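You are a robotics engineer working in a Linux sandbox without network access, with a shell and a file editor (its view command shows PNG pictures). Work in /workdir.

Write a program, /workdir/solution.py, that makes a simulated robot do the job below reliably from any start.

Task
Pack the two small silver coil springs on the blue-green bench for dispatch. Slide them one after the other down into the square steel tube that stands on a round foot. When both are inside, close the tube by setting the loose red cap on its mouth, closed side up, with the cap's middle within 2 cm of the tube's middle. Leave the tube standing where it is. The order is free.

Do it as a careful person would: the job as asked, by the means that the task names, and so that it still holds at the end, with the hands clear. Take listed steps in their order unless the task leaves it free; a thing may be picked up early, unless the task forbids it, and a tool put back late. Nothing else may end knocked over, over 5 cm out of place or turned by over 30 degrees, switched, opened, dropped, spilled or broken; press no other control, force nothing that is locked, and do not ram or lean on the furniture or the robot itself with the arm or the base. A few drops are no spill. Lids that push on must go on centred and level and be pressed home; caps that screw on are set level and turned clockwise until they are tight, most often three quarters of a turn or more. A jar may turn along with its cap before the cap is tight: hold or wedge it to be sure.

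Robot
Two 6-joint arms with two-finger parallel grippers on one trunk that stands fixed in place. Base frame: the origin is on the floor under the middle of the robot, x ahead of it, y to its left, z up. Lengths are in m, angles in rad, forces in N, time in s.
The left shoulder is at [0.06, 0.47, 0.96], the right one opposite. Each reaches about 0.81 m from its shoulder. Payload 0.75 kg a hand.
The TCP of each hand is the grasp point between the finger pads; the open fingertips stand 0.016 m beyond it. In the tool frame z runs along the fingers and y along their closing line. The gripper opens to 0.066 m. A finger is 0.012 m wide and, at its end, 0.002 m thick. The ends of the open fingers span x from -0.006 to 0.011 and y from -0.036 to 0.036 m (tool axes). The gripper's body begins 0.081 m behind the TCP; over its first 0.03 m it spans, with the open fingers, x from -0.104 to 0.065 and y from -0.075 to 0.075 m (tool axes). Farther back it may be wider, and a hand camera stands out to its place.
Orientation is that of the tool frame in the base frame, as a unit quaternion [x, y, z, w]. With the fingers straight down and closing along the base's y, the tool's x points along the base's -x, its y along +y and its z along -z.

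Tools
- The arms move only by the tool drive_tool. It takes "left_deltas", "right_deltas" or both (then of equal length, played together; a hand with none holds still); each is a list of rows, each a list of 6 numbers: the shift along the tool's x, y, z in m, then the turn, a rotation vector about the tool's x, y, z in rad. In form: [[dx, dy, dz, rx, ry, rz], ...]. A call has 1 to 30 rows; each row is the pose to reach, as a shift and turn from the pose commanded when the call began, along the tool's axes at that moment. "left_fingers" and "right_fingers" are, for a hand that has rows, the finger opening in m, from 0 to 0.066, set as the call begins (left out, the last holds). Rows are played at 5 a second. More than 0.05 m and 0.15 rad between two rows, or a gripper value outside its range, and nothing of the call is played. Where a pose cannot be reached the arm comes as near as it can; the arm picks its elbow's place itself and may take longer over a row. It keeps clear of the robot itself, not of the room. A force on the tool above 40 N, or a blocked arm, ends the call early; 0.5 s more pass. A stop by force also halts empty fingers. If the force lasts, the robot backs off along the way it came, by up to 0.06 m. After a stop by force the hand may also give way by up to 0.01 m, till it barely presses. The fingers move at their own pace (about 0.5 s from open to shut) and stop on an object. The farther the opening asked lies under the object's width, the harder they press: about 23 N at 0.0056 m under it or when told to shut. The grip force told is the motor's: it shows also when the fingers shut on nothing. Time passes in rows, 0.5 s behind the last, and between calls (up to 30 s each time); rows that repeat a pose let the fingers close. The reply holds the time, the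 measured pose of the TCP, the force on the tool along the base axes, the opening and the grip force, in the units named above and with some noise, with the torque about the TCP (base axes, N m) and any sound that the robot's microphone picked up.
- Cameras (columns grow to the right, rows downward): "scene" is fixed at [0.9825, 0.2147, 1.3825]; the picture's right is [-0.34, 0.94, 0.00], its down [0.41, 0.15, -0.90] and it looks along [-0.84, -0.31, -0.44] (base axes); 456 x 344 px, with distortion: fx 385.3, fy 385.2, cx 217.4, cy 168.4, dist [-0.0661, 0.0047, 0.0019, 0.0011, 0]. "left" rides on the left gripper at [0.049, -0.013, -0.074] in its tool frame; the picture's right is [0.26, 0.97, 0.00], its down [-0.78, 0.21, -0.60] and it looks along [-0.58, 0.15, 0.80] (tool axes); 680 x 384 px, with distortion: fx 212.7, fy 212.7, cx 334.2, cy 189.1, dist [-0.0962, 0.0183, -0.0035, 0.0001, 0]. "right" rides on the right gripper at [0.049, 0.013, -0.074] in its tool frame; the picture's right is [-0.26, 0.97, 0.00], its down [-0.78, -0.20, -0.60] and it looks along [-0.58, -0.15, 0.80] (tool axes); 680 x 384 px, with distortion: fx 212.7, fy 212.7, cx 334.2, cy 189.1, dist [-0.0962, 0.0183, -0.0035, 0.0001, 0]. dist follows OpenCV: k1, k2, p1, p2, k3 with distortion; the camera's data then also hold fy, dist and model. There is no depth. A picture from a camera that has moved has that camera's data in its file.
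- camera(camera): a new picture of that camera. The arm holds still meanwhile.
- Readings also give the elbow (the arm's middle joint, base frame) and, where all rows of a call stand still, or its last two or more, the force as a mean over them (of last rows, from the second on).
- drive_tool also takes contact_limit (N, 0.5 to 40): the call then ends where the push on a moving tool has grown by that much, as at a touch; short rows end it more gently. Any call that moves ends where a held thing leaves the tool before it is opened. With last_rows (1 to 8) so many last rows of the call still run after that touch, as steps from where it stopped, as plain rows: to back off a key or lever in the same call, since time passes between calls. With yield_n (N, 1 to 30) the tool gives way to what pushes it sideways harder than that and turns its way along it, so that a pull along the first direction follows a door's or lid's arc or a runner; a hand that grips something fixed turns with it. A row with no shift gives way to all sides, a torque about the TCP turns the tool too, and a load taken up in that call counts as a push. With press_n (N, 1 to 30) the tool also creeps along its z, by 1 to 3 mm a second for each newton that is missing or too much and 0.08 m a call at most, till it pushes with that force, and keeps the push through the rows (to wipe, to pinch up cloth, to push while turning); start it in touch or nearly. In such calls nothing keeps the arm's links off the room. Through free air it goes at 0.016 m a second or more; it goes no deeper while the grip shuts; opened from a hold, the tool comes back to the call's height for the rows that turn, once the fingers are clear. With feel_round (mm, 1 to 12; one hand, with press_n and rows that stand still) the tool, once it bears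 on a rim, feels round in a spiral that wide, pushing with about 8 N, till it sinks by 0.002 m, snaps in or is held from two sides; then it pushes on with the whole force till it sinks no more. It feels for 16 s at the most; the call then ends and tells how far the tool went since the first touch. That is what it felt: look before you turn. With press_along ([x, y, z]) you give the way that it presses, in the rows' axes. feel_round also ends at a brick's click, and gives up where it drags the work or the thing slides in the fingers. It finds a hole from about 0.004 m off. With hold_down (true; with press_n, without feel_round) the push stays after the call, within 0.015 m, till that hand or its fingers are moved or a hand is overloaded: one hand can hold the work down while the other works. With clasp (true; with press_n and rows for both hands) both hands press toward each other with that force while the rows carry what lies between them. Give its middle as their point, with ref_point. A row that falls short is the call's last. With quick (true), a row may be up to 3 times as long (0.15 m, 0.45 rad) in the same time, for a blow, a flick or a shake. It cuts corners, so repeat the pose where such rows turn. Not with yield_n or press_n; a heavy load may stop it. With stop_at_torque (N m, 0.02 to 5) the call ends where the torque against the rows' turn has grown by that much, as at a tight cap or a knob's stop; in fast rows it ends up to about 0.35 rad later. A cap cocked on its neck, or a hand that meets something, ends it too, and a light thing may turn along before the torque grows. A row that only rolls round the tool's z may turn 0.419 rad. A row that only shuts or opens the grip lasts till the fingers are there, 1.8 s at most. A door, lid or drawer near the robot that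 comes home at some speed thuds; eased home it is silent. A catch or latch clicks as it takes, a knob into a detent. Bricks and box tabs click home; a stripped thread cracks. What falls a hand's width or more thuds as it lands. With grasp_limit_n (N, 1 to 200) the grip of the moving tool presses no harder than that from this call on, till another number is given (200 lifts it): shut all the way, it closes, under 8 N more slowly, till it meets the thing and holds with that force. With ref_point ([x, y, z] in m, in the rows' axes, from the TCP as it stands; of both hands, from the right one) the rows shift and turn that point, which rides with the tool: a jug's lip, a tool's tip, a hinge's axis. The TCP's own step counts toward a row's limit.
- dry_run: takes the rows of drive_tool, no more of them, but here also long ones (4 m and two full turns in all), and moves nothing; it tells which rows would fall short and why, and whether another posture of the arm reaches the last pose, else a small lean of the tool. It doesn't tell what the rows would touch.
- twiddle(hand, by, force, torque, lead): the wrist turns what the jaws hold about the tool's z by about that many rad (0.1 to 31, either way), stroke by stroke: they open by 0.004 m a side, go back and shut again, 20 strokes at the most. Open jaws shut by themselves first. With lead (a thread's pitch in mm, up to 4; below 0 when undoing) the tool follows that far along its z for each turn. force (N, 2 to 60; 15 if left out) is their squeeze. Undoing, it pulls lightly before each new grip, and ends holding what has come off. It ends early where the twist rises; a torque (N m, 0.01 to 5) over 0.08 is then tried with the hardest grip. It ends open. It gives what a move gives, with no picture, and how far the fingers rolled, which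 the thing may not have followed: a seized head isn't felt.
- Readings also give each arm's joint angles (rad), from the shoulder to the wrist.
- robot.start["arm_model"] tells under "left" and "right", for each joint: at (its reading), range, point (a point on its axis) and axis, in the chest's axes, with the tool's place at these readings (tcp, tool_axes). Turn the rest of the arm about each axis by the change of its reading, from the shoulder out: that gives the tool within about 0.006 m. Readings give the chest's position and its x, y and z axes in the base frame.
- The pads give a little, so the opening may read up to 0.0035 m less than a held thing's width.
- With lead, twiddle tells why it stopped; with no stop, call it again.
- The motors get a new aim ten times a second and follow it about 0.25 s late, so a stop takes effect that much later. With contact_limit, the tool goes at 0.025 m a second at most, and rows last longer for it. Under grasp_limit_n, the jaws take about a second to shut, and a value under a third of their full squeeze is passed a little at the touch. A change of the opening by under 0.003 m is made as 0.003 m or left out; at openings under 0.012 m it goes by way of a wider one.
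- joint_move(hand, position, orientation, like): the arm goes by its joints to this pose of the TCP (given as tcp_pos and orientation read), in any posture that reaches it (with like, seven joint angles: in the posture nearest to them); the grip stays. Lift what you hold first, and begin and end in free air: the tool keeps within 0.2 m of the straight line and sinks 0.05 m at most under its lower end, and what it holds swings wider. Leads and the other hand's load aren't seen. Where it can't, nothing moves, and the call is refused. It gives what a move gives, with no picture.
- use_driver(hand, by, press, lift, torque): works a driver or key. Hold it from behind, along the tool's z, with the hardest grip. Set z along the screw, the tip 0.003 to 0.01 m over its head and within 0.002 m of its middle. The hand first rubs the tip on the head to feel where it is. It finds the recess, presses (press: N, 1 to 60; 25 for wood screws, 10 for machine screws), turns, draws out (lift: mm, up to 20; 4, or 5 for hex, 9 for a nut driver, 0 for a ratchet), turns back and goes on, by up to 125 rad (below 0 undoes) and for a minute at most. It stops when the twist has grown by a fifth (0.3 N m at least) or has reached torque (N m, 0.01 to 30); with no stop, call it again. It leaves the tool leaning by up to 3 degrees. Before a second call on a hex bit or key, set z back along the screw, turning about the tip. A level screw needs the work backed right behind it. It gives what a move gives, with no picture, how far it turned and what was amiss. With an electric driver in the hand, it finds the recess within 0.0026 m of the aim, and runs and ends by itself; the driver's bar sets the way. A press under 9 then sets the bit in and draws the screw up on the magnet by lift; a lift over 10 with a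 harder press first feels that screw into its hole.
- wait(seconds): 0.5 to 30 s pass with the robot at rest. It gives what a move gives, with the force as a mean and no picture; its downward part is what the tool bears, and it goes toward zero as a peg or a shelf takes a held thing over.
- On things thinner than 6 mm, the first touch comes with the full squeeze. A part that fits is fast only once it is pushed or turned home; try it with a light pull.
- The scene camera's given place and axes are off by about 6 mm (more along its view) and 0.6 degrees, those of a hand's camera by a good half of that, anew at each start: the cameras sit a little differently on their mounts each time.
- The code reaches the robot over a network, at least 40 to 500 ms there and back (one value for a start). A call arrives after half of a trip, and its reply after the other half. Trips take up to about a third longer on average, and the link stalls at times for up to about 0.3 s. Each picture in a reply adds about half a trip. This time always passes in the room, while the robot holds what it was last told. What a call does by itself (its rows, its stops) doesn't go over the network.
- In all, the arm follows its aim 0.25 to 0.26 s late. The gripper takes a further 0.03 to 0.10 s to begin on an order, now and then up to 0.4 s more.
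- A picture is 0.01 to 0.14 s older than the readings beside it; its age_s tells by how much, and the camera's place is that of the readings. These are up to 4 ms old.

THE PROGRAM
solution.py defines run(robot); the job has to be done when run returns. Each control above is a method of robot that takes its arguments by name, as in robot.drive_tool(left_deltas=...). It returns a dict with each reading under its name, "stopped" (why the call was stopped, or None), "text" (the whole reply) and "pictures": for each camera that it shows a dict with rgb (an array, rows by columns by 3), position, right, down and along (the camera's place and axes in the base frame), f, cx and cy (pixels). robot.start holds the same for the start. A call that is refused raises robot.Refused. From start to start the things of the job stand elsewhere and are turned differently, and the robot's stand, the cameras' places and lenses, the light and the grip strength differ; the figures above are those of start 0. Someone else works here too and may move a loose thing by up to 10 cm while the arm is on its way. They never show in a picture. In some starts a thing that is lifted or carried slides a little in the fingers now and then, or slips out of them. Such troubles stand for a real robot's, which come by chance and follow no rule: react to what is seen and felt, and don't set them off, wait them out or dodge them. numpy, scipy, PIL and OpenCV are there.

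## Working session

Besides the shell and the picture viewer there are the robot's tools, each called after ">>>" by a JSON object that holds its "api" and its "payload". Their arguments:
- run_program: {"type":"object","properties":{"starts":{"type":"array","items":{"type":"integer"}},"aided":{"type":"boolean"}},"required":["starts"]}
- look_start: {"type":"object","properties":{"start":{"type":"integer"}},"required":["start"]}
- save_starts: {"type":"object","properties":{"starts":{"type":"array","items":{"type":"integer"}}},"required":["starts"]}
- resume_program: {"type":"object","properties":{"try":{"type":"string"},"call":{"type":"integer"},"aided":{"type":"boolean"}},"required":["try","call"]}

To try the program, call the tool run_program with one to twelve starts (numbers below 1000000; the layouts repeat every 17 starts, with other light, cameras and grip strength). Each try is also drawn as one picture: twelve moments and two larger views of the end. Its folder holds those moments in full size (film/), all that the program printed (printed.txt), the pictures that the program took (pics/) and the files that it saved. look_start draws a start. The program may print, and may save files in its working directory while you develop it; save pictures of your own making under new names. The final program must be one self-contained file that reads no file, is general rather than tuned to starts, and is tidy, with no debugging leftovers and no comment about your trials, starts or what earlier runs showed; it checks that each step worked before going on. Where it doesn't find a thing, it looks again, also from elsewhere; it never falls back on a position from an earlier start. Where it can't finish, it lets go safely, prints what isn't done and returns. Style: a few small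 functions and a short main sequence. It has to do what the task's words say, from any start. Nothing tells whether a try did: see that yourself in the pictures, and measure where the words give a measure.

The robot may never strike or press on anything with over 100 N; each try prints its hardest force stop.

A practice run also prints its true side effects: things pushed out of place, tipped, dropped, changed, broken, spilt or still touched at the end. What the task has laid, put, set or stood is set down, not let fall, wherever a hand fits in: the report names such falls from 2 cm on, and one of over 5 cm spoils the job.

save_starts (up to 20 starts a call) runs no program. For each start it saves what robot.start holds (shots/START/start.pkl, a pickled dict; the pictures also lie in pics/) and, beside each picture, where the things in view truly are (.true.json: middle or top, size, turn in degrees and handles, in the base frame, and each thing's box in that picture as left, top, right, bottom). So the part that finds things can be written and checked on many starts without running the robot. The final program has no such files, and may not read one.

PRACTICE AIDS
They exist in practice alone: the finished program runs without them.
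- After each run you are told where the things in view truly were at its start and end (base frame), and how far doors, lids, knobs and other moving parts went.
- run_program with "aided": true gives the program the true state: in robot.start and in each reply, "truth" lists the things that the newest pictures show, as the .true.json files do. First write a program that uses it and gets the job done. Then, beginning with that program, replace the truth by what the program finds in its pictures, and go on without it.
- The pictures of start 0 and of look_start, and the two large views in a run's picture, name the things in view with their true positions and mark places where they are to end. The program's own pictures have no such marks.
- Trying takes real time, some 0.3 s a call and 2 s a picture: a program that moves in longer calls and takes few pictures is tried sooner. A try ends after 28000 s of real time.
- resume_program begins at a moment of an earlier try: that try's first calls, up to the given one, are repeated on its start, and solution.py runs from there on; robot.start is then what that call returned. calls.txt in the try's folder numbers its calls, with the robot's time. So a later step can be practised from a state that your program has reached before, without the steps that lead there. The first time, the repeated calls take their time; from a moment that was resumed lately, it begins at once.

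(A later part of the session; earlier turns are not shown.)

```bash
            arm.lift(0.04)
            arm.grip(OPEN)
            return
        arm.grip(0.0, kind.squeeze)
        arm.lift(0.006)
    raise Trouble("the fingers do not open")


def slide_in(arm, scene, aside):
    """Let the held spring into the mouth as far as the fingertips allow, and let it slide down."""
    spring_view = measure_held(arm, scene)
    held, mouth = arm.held, hover_over_mouth(arm, scene, aside)
    if not coil_is_unmoved(spring_view, arm.look(), held):
        raise Trouble("the spring has slid in the fingers")
    fingertips = arm.pos + arm.rot.apply([-0.004, 0, 0.016])
    arm.lift(-min(height_over(arm, mouth) + 0.012, fingertips[2] - mouth[2] - 0.007))
    if height_over(arm, mouth) > -0.0045 or not coil_is_unmoved(spring_view, arm.look(), held):
        raise Trouble("the spring has met the rim")
    pose = arm.pos, arm.rot
    release(arm)
    view = arm.look()
    mouth = measure_tube(view, mouth, 0.003, 0.04, least=0)[0]
    if not mouth_is_clear(view, mouth):
        arm.move(*pose, step=0.01)
        arm.held = held
        arm.grip(0.0, SPRING.squeeze)
        raise Trouble("the spring has not gone down the tube")
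    scene.packed, scene.full = scene.packed + 1, tube_is_full(view, mouth)


def seat_cap(arm, scene, aside):
    """Set the held cap on the mouth and see that it has stayed there."""
    measure_held(arm, scene)
    mouth = hover_over_mouth(arm, scene, aside)
    arm.lift(-height_over(arm, mouth) - 0.004)
    if height_over(arm, mouth) > 0.010:
        raise Trouble("the cap does not come down to the mouth")
    release(arm)
    cap = measure(arm.look(), Thing(CAP, mouth + CAP.height / 2 * UP, UP), 0.004)
    if np.linalg.norm(bottom(cap) - mouth) > 0.015:
        raise Trouble("the cap is not on the middle of the mouth")
    scene.closed = True


def deliver(arm, scene, step):
    """Try the step with the held thing, from slightly different places, while the grip lasts and suits."""
    for attempt in range(6):
        rot = plan_carry(arm, scene)
        aside = 0.0012 * min(attempt, 1) * Rot.from_rotvec(2.4 * (attempt - 1) * UP).apply(-ahead(rot))
        try:
            return step(arm, scene, aside)
        except Trouble as trouble:
            if attempt == 5 or not arm.holds():
                raise
            print("Trying again:", trouble)


def free_hands(arms, scene):
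    """Stand what a hand still holds on the bench, then open both hands and draw them back."""
    for arm in sorted(arms, key=lambda arm: arm.held is None):
        if arm.holds():
            arm.rise(TRAVEL)
            pos, rot = plan_setting_down(arm, scene)
            arm.swing_to(at_height(pos, TRAVEL), rot)
            arm.move(arm.within_reach(pos + 0.07 * UP, rot), rot)
            for height in (0.03, 0.0):
                arm.move(pos + height * UP, rot, 0.01)
            release(arm)
        arm.held = None
        if arm.gap < OPEN - 0.002:
            arm.lift(0.02)
            arm.grip(OPEN)
        arm.park()


# ---------------------------------------------------------------- the job

def springs_are_in(scene):
    """Two of three signs agree: two were let in, the tube looks full, none was left on the bench."""
    return sum([scene.packed >= 2, scene.full, scene.none_left]) >= 2


def pack(arms, scene):
    while not springs_are_in(scene):
        if not scene.springs:
            raise Trouble("a spring was not found")
        deliver(pick(arms, scene, scene.springs.pop()), scene, slide_in)
    if not scene.caps:
        raise Trouble("the cap was not found")
    deliver(pick(arms, scene, scene.caps.pop()), scene, seat_cap)


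def run(robot):
    arms = [Arm(robot, "right"), Arm(robot, "left")]
    scene = SimpleNamespace(mouth=None, packed=0, full=False, none_left=False, closed=False)
    for attempt in range(8):
        try:
            free_hands(arms, scene)
            survey(arms, scene, attempt)
            pack(arms, scene)
            break
        except (Trouble, robot.Refused) as trouble:
            print("Looking again:", trouble)
    for _ in range(2):
        with suppress(Trouble, robot.Refused):
            free_hands(arms, scene)
    if not scene.closed:
        print("Not done: the cap is not on the tube, and", scene.packed, "of 2 springs were seen to go in.")
E
cat > foot.py <<'E'


# ======== dev only
import pickle, sys, traceback, builtins
np.set_printoptions(precision=1, suppress=True, linewidth=200)
LOG=[]; STATE={'n':0}
def note(*a): LOG.append(('note',' '.join(map(str,a))))
class Proxy:
    def __init__(s,r): s.r=r; s.start=r.start; s.Refused=r.Refused
    def __getattr__(s,n):
        def call(**kw):
            rep=getattr(s.r,n)(**kw); STATE['n']+=1
            if rep.get('truth'): STATE['truth']=rep['truth']
            if n!='camera': LOG.append(('call',n,kw,{k:v for k,v in rep.items() if k not in('pictures','truth')}))
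            if rep['stopped']: note('STOP',STATE['n'],rep['stopped'][:90])
            snd=[l for l in rep['text'].split('\n') if 'sound' in l.lower() or 'microph' in l.lower()]
            if snd: note('SOUND',STATE['n'],snd)
            return rep
        return call
def true(name): return [t for t in STATE.get('truth',[]) if name in t['name'] and 'size' in t]
def plain(x): return (x.kind.name,x.centre,x.axis) if isinstance(x,Thing) else None if x is None else np.array(x)
_look=Arm.look
def look(arm):
    v=_look(arm); f=sys._getframe(1); tag=f.f_code.co_name
    loc={k:plain(x) for k,x in f.f_locals.items() if k in('mouth','thing')}
    LOG.append(('view',tag,arm.side,v.picture,dict(gap=arm.gap,shift=arm.shift.copy(),offset=arm.offset.copy(),mount_error=arm.mount_error.copy(),q=arm.q.copy(),held=plain(arm.held)),STATE.get('truth'),STATE['n'],loc))
    if tag in('slide_in','seat_cap') and true('pot'):
        m=np.array(true('pot')[0]['centre'])+0.06*UP; s=''
        for t in true('spring')+true('lid'):
            d=(np.array(t['centre'])-m)*1000
            if np.hypot(*d[:2])<30 and (d[2]>-20 or not arm.held): s+=' %s %s tilt %s'%(t['name'][-6:],d,t.get('tilt'))
        note('   TRUE',STATE['n'],tag,s,'tube',m[:2]*1000)
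    return v
Arm.look=look
_search=search
def search(*a,**k):
    x,s=_search(*a,**k); f=sys._getframe(1); g=f.f_back
    while g.f_code.co_name in('measure','<listcomp>'): g=g.f_back
    note('  fit',STATE['n'],g.f_code.co_name,f.f_code.co_name,'%.2f'%s,x[:3]*1000,np.degrees(x[3:])); return x,s
def print(*a): note('PRINT',STATE['n'],*a); builtins.print(STATE['n'],*[str(x)[:70] for x in a])
_run=run
def run(robot):
    LOG.append(('start',{k:v for k,v in robot.start.items()}))
    try: _run(Proxy(robot))
    except Exception as e: note(traceback.format_exc()); print('FAIL',STATE['n'],repr(e))
    pickle.dump(LOG,open('log.pkl','wb'))
_ft=find_things
def find_things(views,s):
    _ft(views,s); LOG.append(('scene',STATE['n'],s.mouth,[t.centre for t in s.springs],[t.centre for t in s.caps])); note('scene',STATE['n'],s.mouth*1000,[t.centre[:2]*1000 for t in s.springs+s.caps],'full',s.full,'packed',s.packed)
_pg=plan_grasp
def plan_grasp(arms,scene,thing):
    a,r=_pg(arms,scene,thing); p=grasp_point(thing,r)
    note('plan',thing.kind.name,a.side,'pitch %.0f q5 %.2f stretch %.3f gap %.0f'%(np.degrees(np.arccos(-r.apply(UP)[2])),a.joints(p,r)[5],a.stretch(p,r),1000*clearance(scene,p,r).min()),'full',scene.full); return a,r
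_ps=plan_setting_down
def plan_setting_down(a,scene):
    p,r=_ps(a,scene)
    note('plan down',p*1000,'pitch %.0f q5 %.2f stretch %.3f gap %.0f'%(np.degrees(np.arccos(-r.apply(UP)[2])),a.joints(p,r)[5],a.stretch(p,r),1000*clearance(scene,p,r).min())); return p,r
E
python3 - <<'E'
s=open('rp.py').read()
import re
a=s.index("            v=View(a,e[3])"); b=s.index("    return V,log")
s=s[:a]+"""            a.held=thing(s.get('held'))
            v=View(a,e[3]); v.tag=e[1]; v.truth=e[5]; v.n=e[6]; v.loc={k:thing(x) for k,x in e[7].items()} if len(e)>7 else {}; V.append(v)
"""+s[b:]
s=s.replace("def load(run):","def thing(x): return Thing(SPRING if x[0]=='spring' else CAP,x[1],x[2]) if isinstance(x,tuple) else x\ndef load(run):")
open('rp.py','w').write(s)
E
sh mk.sh; wc -l main.py; awk 'length>120' main.py
cat > t3.py <<'E'
from rp import *
import os,main
# offline: tube finding, planning, set-down planning
for d in sorted(glob.glob('/workdir/runs/010_*')):
    r=os.path.basename(d)
    for S,e in list(surveys(r))[:1]:
        sc=SimpleNamespace(mouth=e[2],packed=0); sc.bare,sc.clutter=map_bench(S,sc.mouth); find_things(S,sc); arms=[S[0].arm,S[-1].arm]; s=r[9:]
        fits=[]; _s=main.search
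        def spy(*a):
            x,f=_s(*a); fits.append(f); return x,f
        main.search=spy
        for vs in (S[:3],S[4:7]):
            fits.clear()
            try: p=find_tube(vs,None); s+=' tube %.0f (%s)'%(1000*np.linalg.norm(level(p-sc.mouth)),' '.join('%.2f'%f for f in fits))
            except Trouble: s+=' NO tube (%s)'%' '.join('%.2f'%f for f in fits)
        main.search=_s
        t=time.time()
        for L in (sc.springs,sc.springs,sc.caps):
            th=L.pop(); a,rot=plan_grasp(arms,sc,th); p=grasp_point(th,rot)
            s+=' | %s p%.0f st %.3f gap %.0f'%(a.side[0],np.degrees(np.arccos(-rot.apply(UP)[2])),a.stretch(p,rot),1000*clearance(sc,p,rot).min())
        s+=' t %.1f'%(time.time()-t); t=time.time()
        a.held=Thing(SPRING,np.array([0,0,0.014]),np.array([0,0,-1.])); p,rot=plan_setting_down(a,sc); s+=' down %s p%.0f t %.1f'%(p*1000,np.degrees(np.arccos(-rot.apply(UP)[2])),time.time()-t)
        print(s,flush=True)
E
python3 t3.py
```

```text
838 main.py
    sides.append(ndimage.map_coordinates(scene.clutter, (centres[:, :2] - GRID[0, 0]).T / CELL, order=1, mode="nearest"))
    """Bring the best hand over the thing and see how it stands or lies; gives that arm, its orientation and the thing."""
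111 tube 3 (1.32) tube 4 (1.14) | l p35 st 0.452 gap 26 | r p38 st 0.553 gap 40 | l p35 st 0.500 gap 28 t 0.5 down [390. 106. 887.] pnan t 0.3
112 tube 3 (1.32) tube 2 (1.28) | l p35 st 0.409 gap 41 | l p38 st 0.557 gap 34 | l p35 st 0.465 gap 28 t 0.7 down [342.  82. 887.] p0 t 0.4
113 tube 4 (1.40) tube 4 (1.46) | l p35 st 0.307 gap 31 | l p35 st 0.541 gap 34 | r p38 st 0.558 gap 27 t 0.6 down [414. -62. 887.] p0 t 0.2
114 tube 8 (1.28) tube 3 (0.86) | r p38 st 0.556 gap 40 | r p35 st 0.557 gap 32 | l p41 st 0.489 gap 25 t 0.5 down [390.  58. 887.] pnan t 0.3
115 tube 1 (0.18 1.25) tube 6 (1.20) | r p35 st 0.477 gap 41 | r p38 st 0.559 gap 40 | l p41 st 0.473 gap 25 t 0.6 down [342.  10. 887.] pnan t 0.5
116 tube 2 (1.45) tube 1 (1.47) | l p35 st 0.316 gap 33 | r p38 st 0.561 gap 40 | l p35 st 0.461 gap 25 t 0.5 down [366. 106. 887.] p0 t 0.2
117 tube 1 (1.25) tube 3 (1.35) | l p35 st 0.436 gap 33 | r p35 st 0.544 gap 40 | l p35 st 0.495 gap 28 t 0.5 down [390.  82. 887.] pnan t 0.3
118 tube 2 (0.57 1.26) tube 2 (1.29) | r p35 st 0.558 gap 41 | r p35 st 0.522 gap 41 | l p41 st 0.477 gap 25 t 0.6 down [318.  10. 887.] pnan t 0.4
3 tube 5 (0.91) tube 7 (1.18) | r p35 st 0.529 gap 41 | r p41 st 0.561 gap 38 | l p41 st 0.479 gap 25 t 0.6 down [342.  34. 887.] pnan t 0.4
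4 tube 3 (1.31) NO tube (0.27 0.37 0.24 0.08 0.25 0.28 0.41 0.30 0.19 0.10 0.35 0.29 0.31 0.23 0.29) | r p41 st 0.557 gap 26 | l p53 st 0.572 gap 8 | r p41 st 0.549 gap 2 t 0.4 down [366. -14. 887.] p0 t 0.2
6 tube 1 (1.51) tube 3 (0.63 1.28) | l p38 st 0.296 gap 40 | l p38 st 0.544 gap 27 | l p38 st 0.480 gap 27 t 0.5 down [390.  58. 887.] pnan t 0.4
8 tube 4 (1.41) tube 2 (1.49) | l p35 st 0.496 gap 21 | r p44 st 0.576 gap 31 | l p35 st 0.490 gap 27 t 0.5 down [390. 106. 887.] pnan t 0.3/workdir/dev/t3.py:22: RuntimeWarning: invalid value encountered in arccos
  a.held=Thing(SPRING,np.array([0,0,0.014]),np.array([0,0,-1.])); p,rot=plan_setting_down(a,sc); s+=' down %s p%.0f t %.1f'%(p*1000,np.degrees(np.arccos(-rot.apply(UP)[2])),time.time()-t)
```

```bash
cd /workdir && ls && ls dev runs && sed -n 1,330p dev/main.py
```

```text
dev
pics
runs
shots
solution.py
start0
dev:
aid.py
base.py
c1.py
c2.py
c3.py
c4.py
c5.py
c6.py
c7.py
c8.py
calls.py
cam.py
crops.py
e1.py
e2.py
e3.py
e4.py
e5.py
ed.py
foot.py
fr.py
h1.py
h10.py
h11.py
h12.py
h13.py
h14.py
h15.py
h16.py
h2.py
h3.py
h4.py
h5.py
h6.py
h7.py
h8.py
h9.py
main.py
main_v1.py
main_v2.py
mk.sh
mont.py
motion.py
rp.py
sm.py
t1.py
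t2.py
t3.py
t4.py
t5.py
truth.py
vis.py

runs:
002_start0
003_start13
003_start3
003_start7
004_start0
004_start10
004_start13
004_start14
004_start3
004_start6
005_start5
006_start5
006_start9
007_start0
007_start3
008_start0
008_start1
008_start2
008_start3
008_start4
008_start5
008_start6
008_start7
009_start0
009_start1
009_start2
009_start4
009_start5
009_start7
010_start111
010_start112
010_start113
010_start114
010_start115
010_start116
010_start117
010_start118
010_start3
010_start4
010_start6
010_start8
"""Slide two coil springs into the square tube and close it with the red cap.

The hands work tilted with their cameras on top, looking straight down past the fingertips.
Things are measured by fitting their outlines in those pictures, relative to the hand.
"""
from collections import namedtuple
from contextlib import suppress
from itertools import product
from types import SimpleNamespace

import cv2
import numpy as np
from scipy import ndimage
from scipy.spatial.transform import Rotation as Rot

UP = np.array([0.0, 0.0, 1.0])
BENCH, MOUTH, CLUTTER_TOP, CARRY, TRAVEL = 0.85, 0.97, 0.955, 1.04, 1.08  # heights
OPEN = 0.066
Kind = namedtuple("Kind", "name radius height grip_depth squeeze tolerance lean_doubt")
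SPRING = Kind("spring", 0.0139, 0.040, 0.004, 20, 0.0007, 0.08)
CAP = Kind("cap", 0.0193, 0.022, -0.001, 12, 0.0015, 0.01)
BORE = 0.0106  # a spring's inner radius
Thing = namedtuple("Thing", "kind centre axis")

CELL = 0.002
GRID = np.stack(np.meshgrid(np.arange(0.15, 0.85, CELL), np.arange(-0.35, 0.40, CELL), indexing="ij"), -1)
LOOKOUTS = {"left": [(0.25, 0.14, 1.15), (0.30, 0.0, 1.14), (0.42, 0.12, 1.12)],
            "right": [(0.25, -0.14, 1.15), (0.32, 0.02, 1.13), (0.45, -0.06, 1.11)]}

UPPER_ARM, FOREARM, HAND, KINK = 0.3059, 0.30, 0.1997, np.arctan2(0.06, 0.3)
EASY_STRETCH, FULL_STRETCH = 0.56, 0.592  # shoulder to wrist; a straighter arm feels false forces
SLACK = np.array([0.0035, 0.018, 0.008, 0.004, 0.005, 0.004])  # dead band of each joint's friction
SAG = np.array([0.0, -0.022, -0.006, 0.002, -0.002, 0.002])
PLUMB_PITCH = 0.63  # the hand's pitch at which its camera looks straight down

# The hand's shape in tool axes: spheres (x, y, z, radius) around it, a finger's outline and its open tip's.
HAND_SPHERES = np.array(
    [(0.002, y, 0.010, 0.007) for y in (-0.036, 0.036)] + [(0.004, y, -0.02, 0.014) for y in (-0.042, 0.042)]
    + [(x, y, -0.06, 0.018) for x in (-0.012, 0.015) for y in (-0.05, 0.05)]
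    + [(x, y, -0.097, 0.02) for x in (-0.012, 0.012) for y in (-0.06, -0.03, 0, 0.03, 0.06)]
    + [(-0.094, y, -0.111, 0.02) for y in (-0.008, 0.008)]
    + [(0.05, 0, -0.085, 0.026), (-0.055, 0, -0.12, 0.025), (0, 0, -0.14, 0.04), (0, 0, -0.2, 0.045)])
FINGER = np.array([(0.010, -0.001, 0.017), (-0.003, -0.001, 0.017), (-0.012, -0.001, -0.06),
                   (0.0, 0.08, -0.07), (0.02, 0.06, -0.05), (0.018, 0.01, -0.012)])
FINGERTIP = np.array([(0.0158, 0.0417, -0.012), (0.0083, 0.035, 0.016), (0.0083, 0.033, 0.016),
                      (-0.0016, 0.033, 0.016), (-0.0048, 0.033, -0.012)])


class Trouble(Exception):
    """A step did not go as planned."""


# ---------------------------------------------------------------- geometry

def unit(v):
    return v / np.linalg.norm(v, axis=-1, keepdims=True)


def level(v):
    return v * [1, 1, 0]


def at_height(p, z):
    return np.array([p[0], p[1], z])


def toward(angle):
    return np.array([np.cos(angle), np.sin(angle), 0.0])


def ahead(rot):
    return unit(level(rot.apply(UP)))


def top(thing):
    return thing.centre + thing.kind.height / 2 * thing.axis


def bottom(thing):
    return thing.centre - thing.kind.height / 2 * thing.axis


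def lies(thing):
    return abs(thing.axis[2]) < 0.7


def uprighting(axis):
    """The smallest turn that makes the axis vertical."""
    return Rot.from_rotvec(np.cross(axis, UP) / np.sinc(np.arccos(min(axis[2], 1.0)) / np.pi))


def line(start, end, step, turn_step):
    """Evenly spaced poses from one pose to another."""
    way, turn = end[0] - start[0], (end[1] * start[1].inv()).as_rotvec()
    n = int(max(np.linalg.norm(way) / step, np.linalg.norm(turn) / turn_step)) + 1
    return [(start[0] + way * k / n, Rot.from_rotvec(turn * k / n) * start[1]) for k in range(1, n + 1)]


def ring(centres, axis, radius, corners=24, phase=0.0):
    a = unit(np.cross(axis, [0.0, 1.0, 0.0123]))
    t = (np.arange(corners) * 2 * np.pi / corners + np.reshape(phase, (-1, 1)))[..., None]
    return centres[:, None] + radius * (np.cos(t) * a[..., None, :] + np.sin(t) * np.cross(axis, a)[..., None, :])


def camera_axes(picture):
    return Rot.from_matrix(np.transpose([picture[key] for key in ("right", "down", "along")]))


# ---------------------------------------------------------------- motion

class Arm:
    """One arm. Its pose is the reading, corrected by wrist offsets and a shift that pictures tell."""

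    def __init__(self, robot, side):
        self.robot, self.side, self.sign = robot, side, 1 if side == "left" else -1
        self.shoulder = np.array([0.06, 0.47 * self.sign, 0.96])
        self.offset, self.shift, self.sag = np.zeros(6), np.zeros(3), SAG.copy()
        self.aim, self.parked, self.held = None, False, None  # held: a Thing in tool axes
        self.read(robot.start)
        picture, to_tool = robot.start["pictures"][side], self.rot.inv()
        self.mount, self.lens = to_tool.apply(picture["position"] - self.pos), to_tool * camera_axes(picture)
        self.mount_error, self.backdrop = np.zeros(3), 0

    def read(self, reply):
        pos, rot = np.array(reply[self.side + "_tcp_pos"]), Rot.from_quat(reply[self.side + "_orientation"])
        self.q, self.gap = self.joints(pos + self.shift, rot) + self.offset, reply[self.side + "_finger_gap"]
        self.pos, self.rot = self.pose(self.q)
        if reply["stopped"]:
            self.aim = pos, rot
            raise Trouble(f"the {self.side} arm {reply['stopped']}")

    def correct(self, turn=Rot.identity(), shift=0.0):
        """Take the hand to be truly turned and shifted by this much."""
        pos, rot = self.pos + shift, turn * self.rot
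        q = self.joints(self.pos + rot.apply(HAND * UP) - self.rot.apply(HAND * UP), rot)
        self.offset, self.shift = self.offset + q - self.q, self.shift + pos - self.pose(q)[0]
        self.q, self.pos, self.rot = q, pos, rot

    def pose(self, q):
        upper, fore = Rot.from_euler("ZY", [[q[0], q[1] + KINK], [q[0], q[1] + q[2]]])
        rot = fore * Rot.from_euler("ZYZ", q[3:])
        links = upper.apply(UPPER_ARM * UP) + fore.apply(FOREARM * UP) + rot.apply(HAND * UP)
        return self.shoulder + self.shift + links, rot

    def command(self, q):
        """The pose that the robot reads at these joint angles."""
        pos, rot = self.pose(q - self.offset)
        return pos - self.shift, rot

    def wrist(self, pos, rot):
        return pos - rot.apply(HAND * UP) - self.shoulder - self.shift

    def joints(self, pos, rot):
        w = self.wrist(pos, rot)
        d = min(np.linalg.norm(w), UPPER_ARM + FOREARM - 1e-4)
        heading, lean = np.arctan2(w[1], w[0]), np.arctan2(np.hypot(w[0], w[1]), w[2])
        a = np.arccos((UPPER_ARM**2 + d * d - FOREARM**2) / (2 * UPPER_ARM * d))
        b = np.arccos((FOREARM**2 + d * d - UPPER_ARM**2) / (2 * FOREARM * d))
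        hand = Rot.from_euler("ZY", [heading, lean + b]).inv() * rot
        return np.r_[heading, lean - a - KINK, a + b + KINK, hand.as_euler("ZYZ")]

    def facing(self, pos, swing, pitch):
        """Fingers pitched forward from straight down and swung out of the arm's plane, camera on top."""
        d = pos - self.shoulder
        return Rot.from_euler("ZYZ", [np.arctan2(d[1], d[0]) + swing, np.pi - pitch, np.pi])

    def roll_side(self):
        """The side to which the hand can swing without rolling over."""
        return 1 if self.q[5] >= 0 else -1

    def stretch(self, pos, rot):
        return np.linalg.norm(self.wrist(pos, rot))

    def strain(self, pos, rot):
        return max(self.stretch(pos, rot) - EASY_STRETCH, 0)

    def reaches(self, pos, rot):
        if not 0.25 < self.stretch(pos, rot) < FULL_STRETCH:
            return False
        q = self.joints(pos, rot) - self.offset
        return abs(q[3]) < 1.3 and 0.25 < q[4] < 2.1 and abs(q[5]) < 2.9

    def within_reach(self, pos, rot, stretch=EASY_STRETCH + 0.01):
        """The place, drawn back toward the shoulder as far as needed."""
        w = self.wrist(pos, rot)
        return pos - unit(level(w)) * max(np.hypot(w[0], w[1]) - np.sqrt(stretch**2 - w[2]**2), 0)

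    def in_hand(self, thing):
        to_tool = self.rot.inv()
        return Thing(thing.kind, to_tool.apply(thing.centre - self.pos), to_tool.apply(thing.axis))

    def in_room(self, held):
        return Thing(held.kind, self.pos + self.rot.apply(held.centre), self.rot.apply(held.axis))

    def holds(self):
        return self.held is not None and abs(self.gap - 2 * self.held.kind.radius + 0.001) < 0.006

    def swing_to(self, pos, rot):
        """Go by the joints, through free air."""
        q = self.joints(self.within_reach(pos, rot), rot)
        aim, like = self.command(q), np.insert((q - self.offset) * [-self.sign, 1, 1, -self.sign, 1, -self.sign], 2, 0)
        reply = self.robot.joint_move(hand=self.side, position=aim[0].tolist(),
                                      orientation=aim[1].as_quat().tolist(), like=like.tolist())
        self.aim, self.parked = aim, False
        self.read(reply)

    def play(self, poses, **options):
        """Command these poses, cut into rows and calls of the allowed length."""
        rows = []
        for start, end in zip([self.aim] + poses, poses):
            rows += line(start, end, 0.045, 0.13)
        for first in range(0, len(rows), 30):
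            part, to_tool = rows[first:first + 30], self.aim[1].inv()
            options[self.side + "_deltas"] = [
                np.r_[to_tool.apply(pos - self.aim[0]), (to_tool * rot).as_rotvec()].tolist() for pos, rot in part]
            reply, self.aim = self.robot.drive_tool(**options), part[-1]
            self.read(reply)

    def follow(self, path, learn=True):
        """Follow joint angles, aiming past each joint's friction, and relax at the end."""
        q, way, aims = self.q, np.zeros(6), []
        for step in path:
            way, q = np.where(np.abs(step - q) > SLACK / 8, np.sign(step - q), way), step
            aims.append(q + self.sag + way * SLACK)
        self.play([self.command(a) for a in aims + [aims[-1], q + self.sag]])
        if learn:
            self.sag += 0.5 * np.clip(q - self.q, -SLACK, SLACK) * (way != 0)

    def move(self, pos, rot=None, step=0.025):
        """Go in a straight line, slowly where the arm is stretched."""
        start, end = (self.pos, self.rot), (pos, self.rot if rot is None else rot)
        step = min(step, 0.01) if self.strain(*start) or self.strain(*end) else step
        self.follow([self.joints(*pose) for pose in line(start, end, step, 0.08)])

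    def nudge(self, way, point=np.zeros(3)):
        """Shift a point in the hand a little, by the shoulder and two wrist joints; the others stay stuck."""
        joints, change = [1, 3, 4], np.zeros(6)
        poses = map(self.pose, [self.q, *(self.q + 1e-4 * np.eye(6)[joints])])
        here, *beside = (pos + rot.apply(point) for pos, rot in poses)
        change[joints] = np.linalg.solve((beside - here).T / 1e-4, way)
        change[1] *= abs(change[1]) > 0.005
        self.follow([self.q + change])

    def lift(self, height):
        """Go up or down softly by the shoulder alone, which is a plumb way near its own height."""
        turn = -np.eye(6)[1] * height / np.linalg.norm(level(self.pos - self.shoulder))
        self.follow([self.q + turn * k / 5 for k in range(1, 6)], learn=False)

    def grip(self, gap, squeeze=20):
        self.play([self.aim] * 2, grasp_limit_n=squeeze, **{self.side + "_fingers": gap})

    def rise(self, height):
        """Go up to this height, on after a stop that friction may have caused."""
        for _ in range(3):
            with suppress(Trouble):
                if self.pos[2] < height - 0.04:
                    self.lift(0.03)
                if self.pos[2] < height - 0.01:
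                    self.move(self.within_reach(at_height(self.pos, height), self.rot))
                return
        raise Trouble(f"the {self.side} hand cannot rise")

    def park(self):
        if not self.parked:
            self.rise(TRAVEL)
            pos = np.array([0.26, 0.34 * self.sign, 1.17])
            self.swing_to(pos, self.facing(pos, 0.4 * self.roll_side(), PLUMB_PITCH))
        self.parked = True

    def look(self):
        view = View(self, self.robot.camera(camera=self.side)["pictures"][self.side])
        if self.gap > OPEN - 0.001:
            self.backdrop = np.maximum(self.backdrop, view.teal)
        return view


# ---------------------------------------------------------------- vision

class View:
    """A hand camera's picture as colour layers."""

    def __init__(self, arm, picture):
        self.arm, self.picture = arm, picture
        rot = camera_axes(picture) * arm.lens.inv()
        self.read_joints = arm.joints(picture["position"] - rot.apply(arm.mount) + arm.shift, rot)
        r, g, b = cv2.split(cv2.GaussianBlur(picture["rgb"].astype(np.float32), (0, 0), 0.6))
        teal = np.clip(np.minimum(g, b) - r, 0, None)
        self.teal = teal / max(np.percentile(teal, 98), 20)
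        self.red = np.clip(r - g - 2 * np.abs(b - g), 0, None) / 100
        self.light = (r + g + b) / 765

    def without_hand(self):
        """Blank out the fingers and what they hold."""
        arm = self.arm
        hidden = [self.pixels(arm.pos + arm.rot.apply((FINGER + [0, arm.gap / 2, 0]) * [1, s, 1])) for s in (-1, 1)]
        if arm.held:
            thing = arm.in_room(arm.held)
            hidden.append(silhouette(self, top(thing)[None], bottom(thing)[None], thing.kind.radius + 0.0015)[0])
        for polygon, layer in product(hidden, (self.teal, self.red, self.light)):
            cv2.fillConvexPoly(layer, cv2.convexHull(polygon.round().astype(np.int32)), np.nan)
        return self

    def camera(self):
        arm = self.arm
        pos, rot = arm.pose(self.read_joints + arm.offset)
        return pos + rot.apply(arm.mount + arm.mount_error), rot * arm.lens

    def pixels(self, points):
        (eye, axes), picture = self.camera(), self.picture
        seen = (points - eye) @ axes.as_matrix()
        x, y = (np.clip(seen[..., i] / np.maximum(seen[..., 2], 1e-3), -3, 3) for i in (0, 1))
        k1, k2, p1, p2, k3 = picture["dist"]
        r = x * x + y * y
        gain = 1 + r * (k1 + r * (k2 + r * k3))
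        return np.stack([(x * gain + 2 * p1 * x * y + p2 * (r + 2 * x * x)) * picture["f"] + picture["cx"],
                         (y * gain + p1 * (r + 2 * y * y) + 2 * p2 * x * y) * picture["fy"] + picture["cy"]], -1)

    def from_above(self, layer, height):
        """The layer as a map over GRID, for things at this height."""
        return sample(layer, self.pixels(np.dstack([GRID, np.full(GRID.shape[:2], height)])))


def sample(layer, pixels):
    flat = pixels.astype(np.float32).reshape(len(pixels), -1, 2)
    return cv2.remap(layer, flat, None, cv2.INTER_LINEAR, borderValue=np.nan).reshape(pixels.shape[:-1])


def silhouette(view, near, far, radius):
    """The outlines of cylinders between these ends."""
    axis, t = unit(near - far), np.arange(32) * np.pi / 16
```

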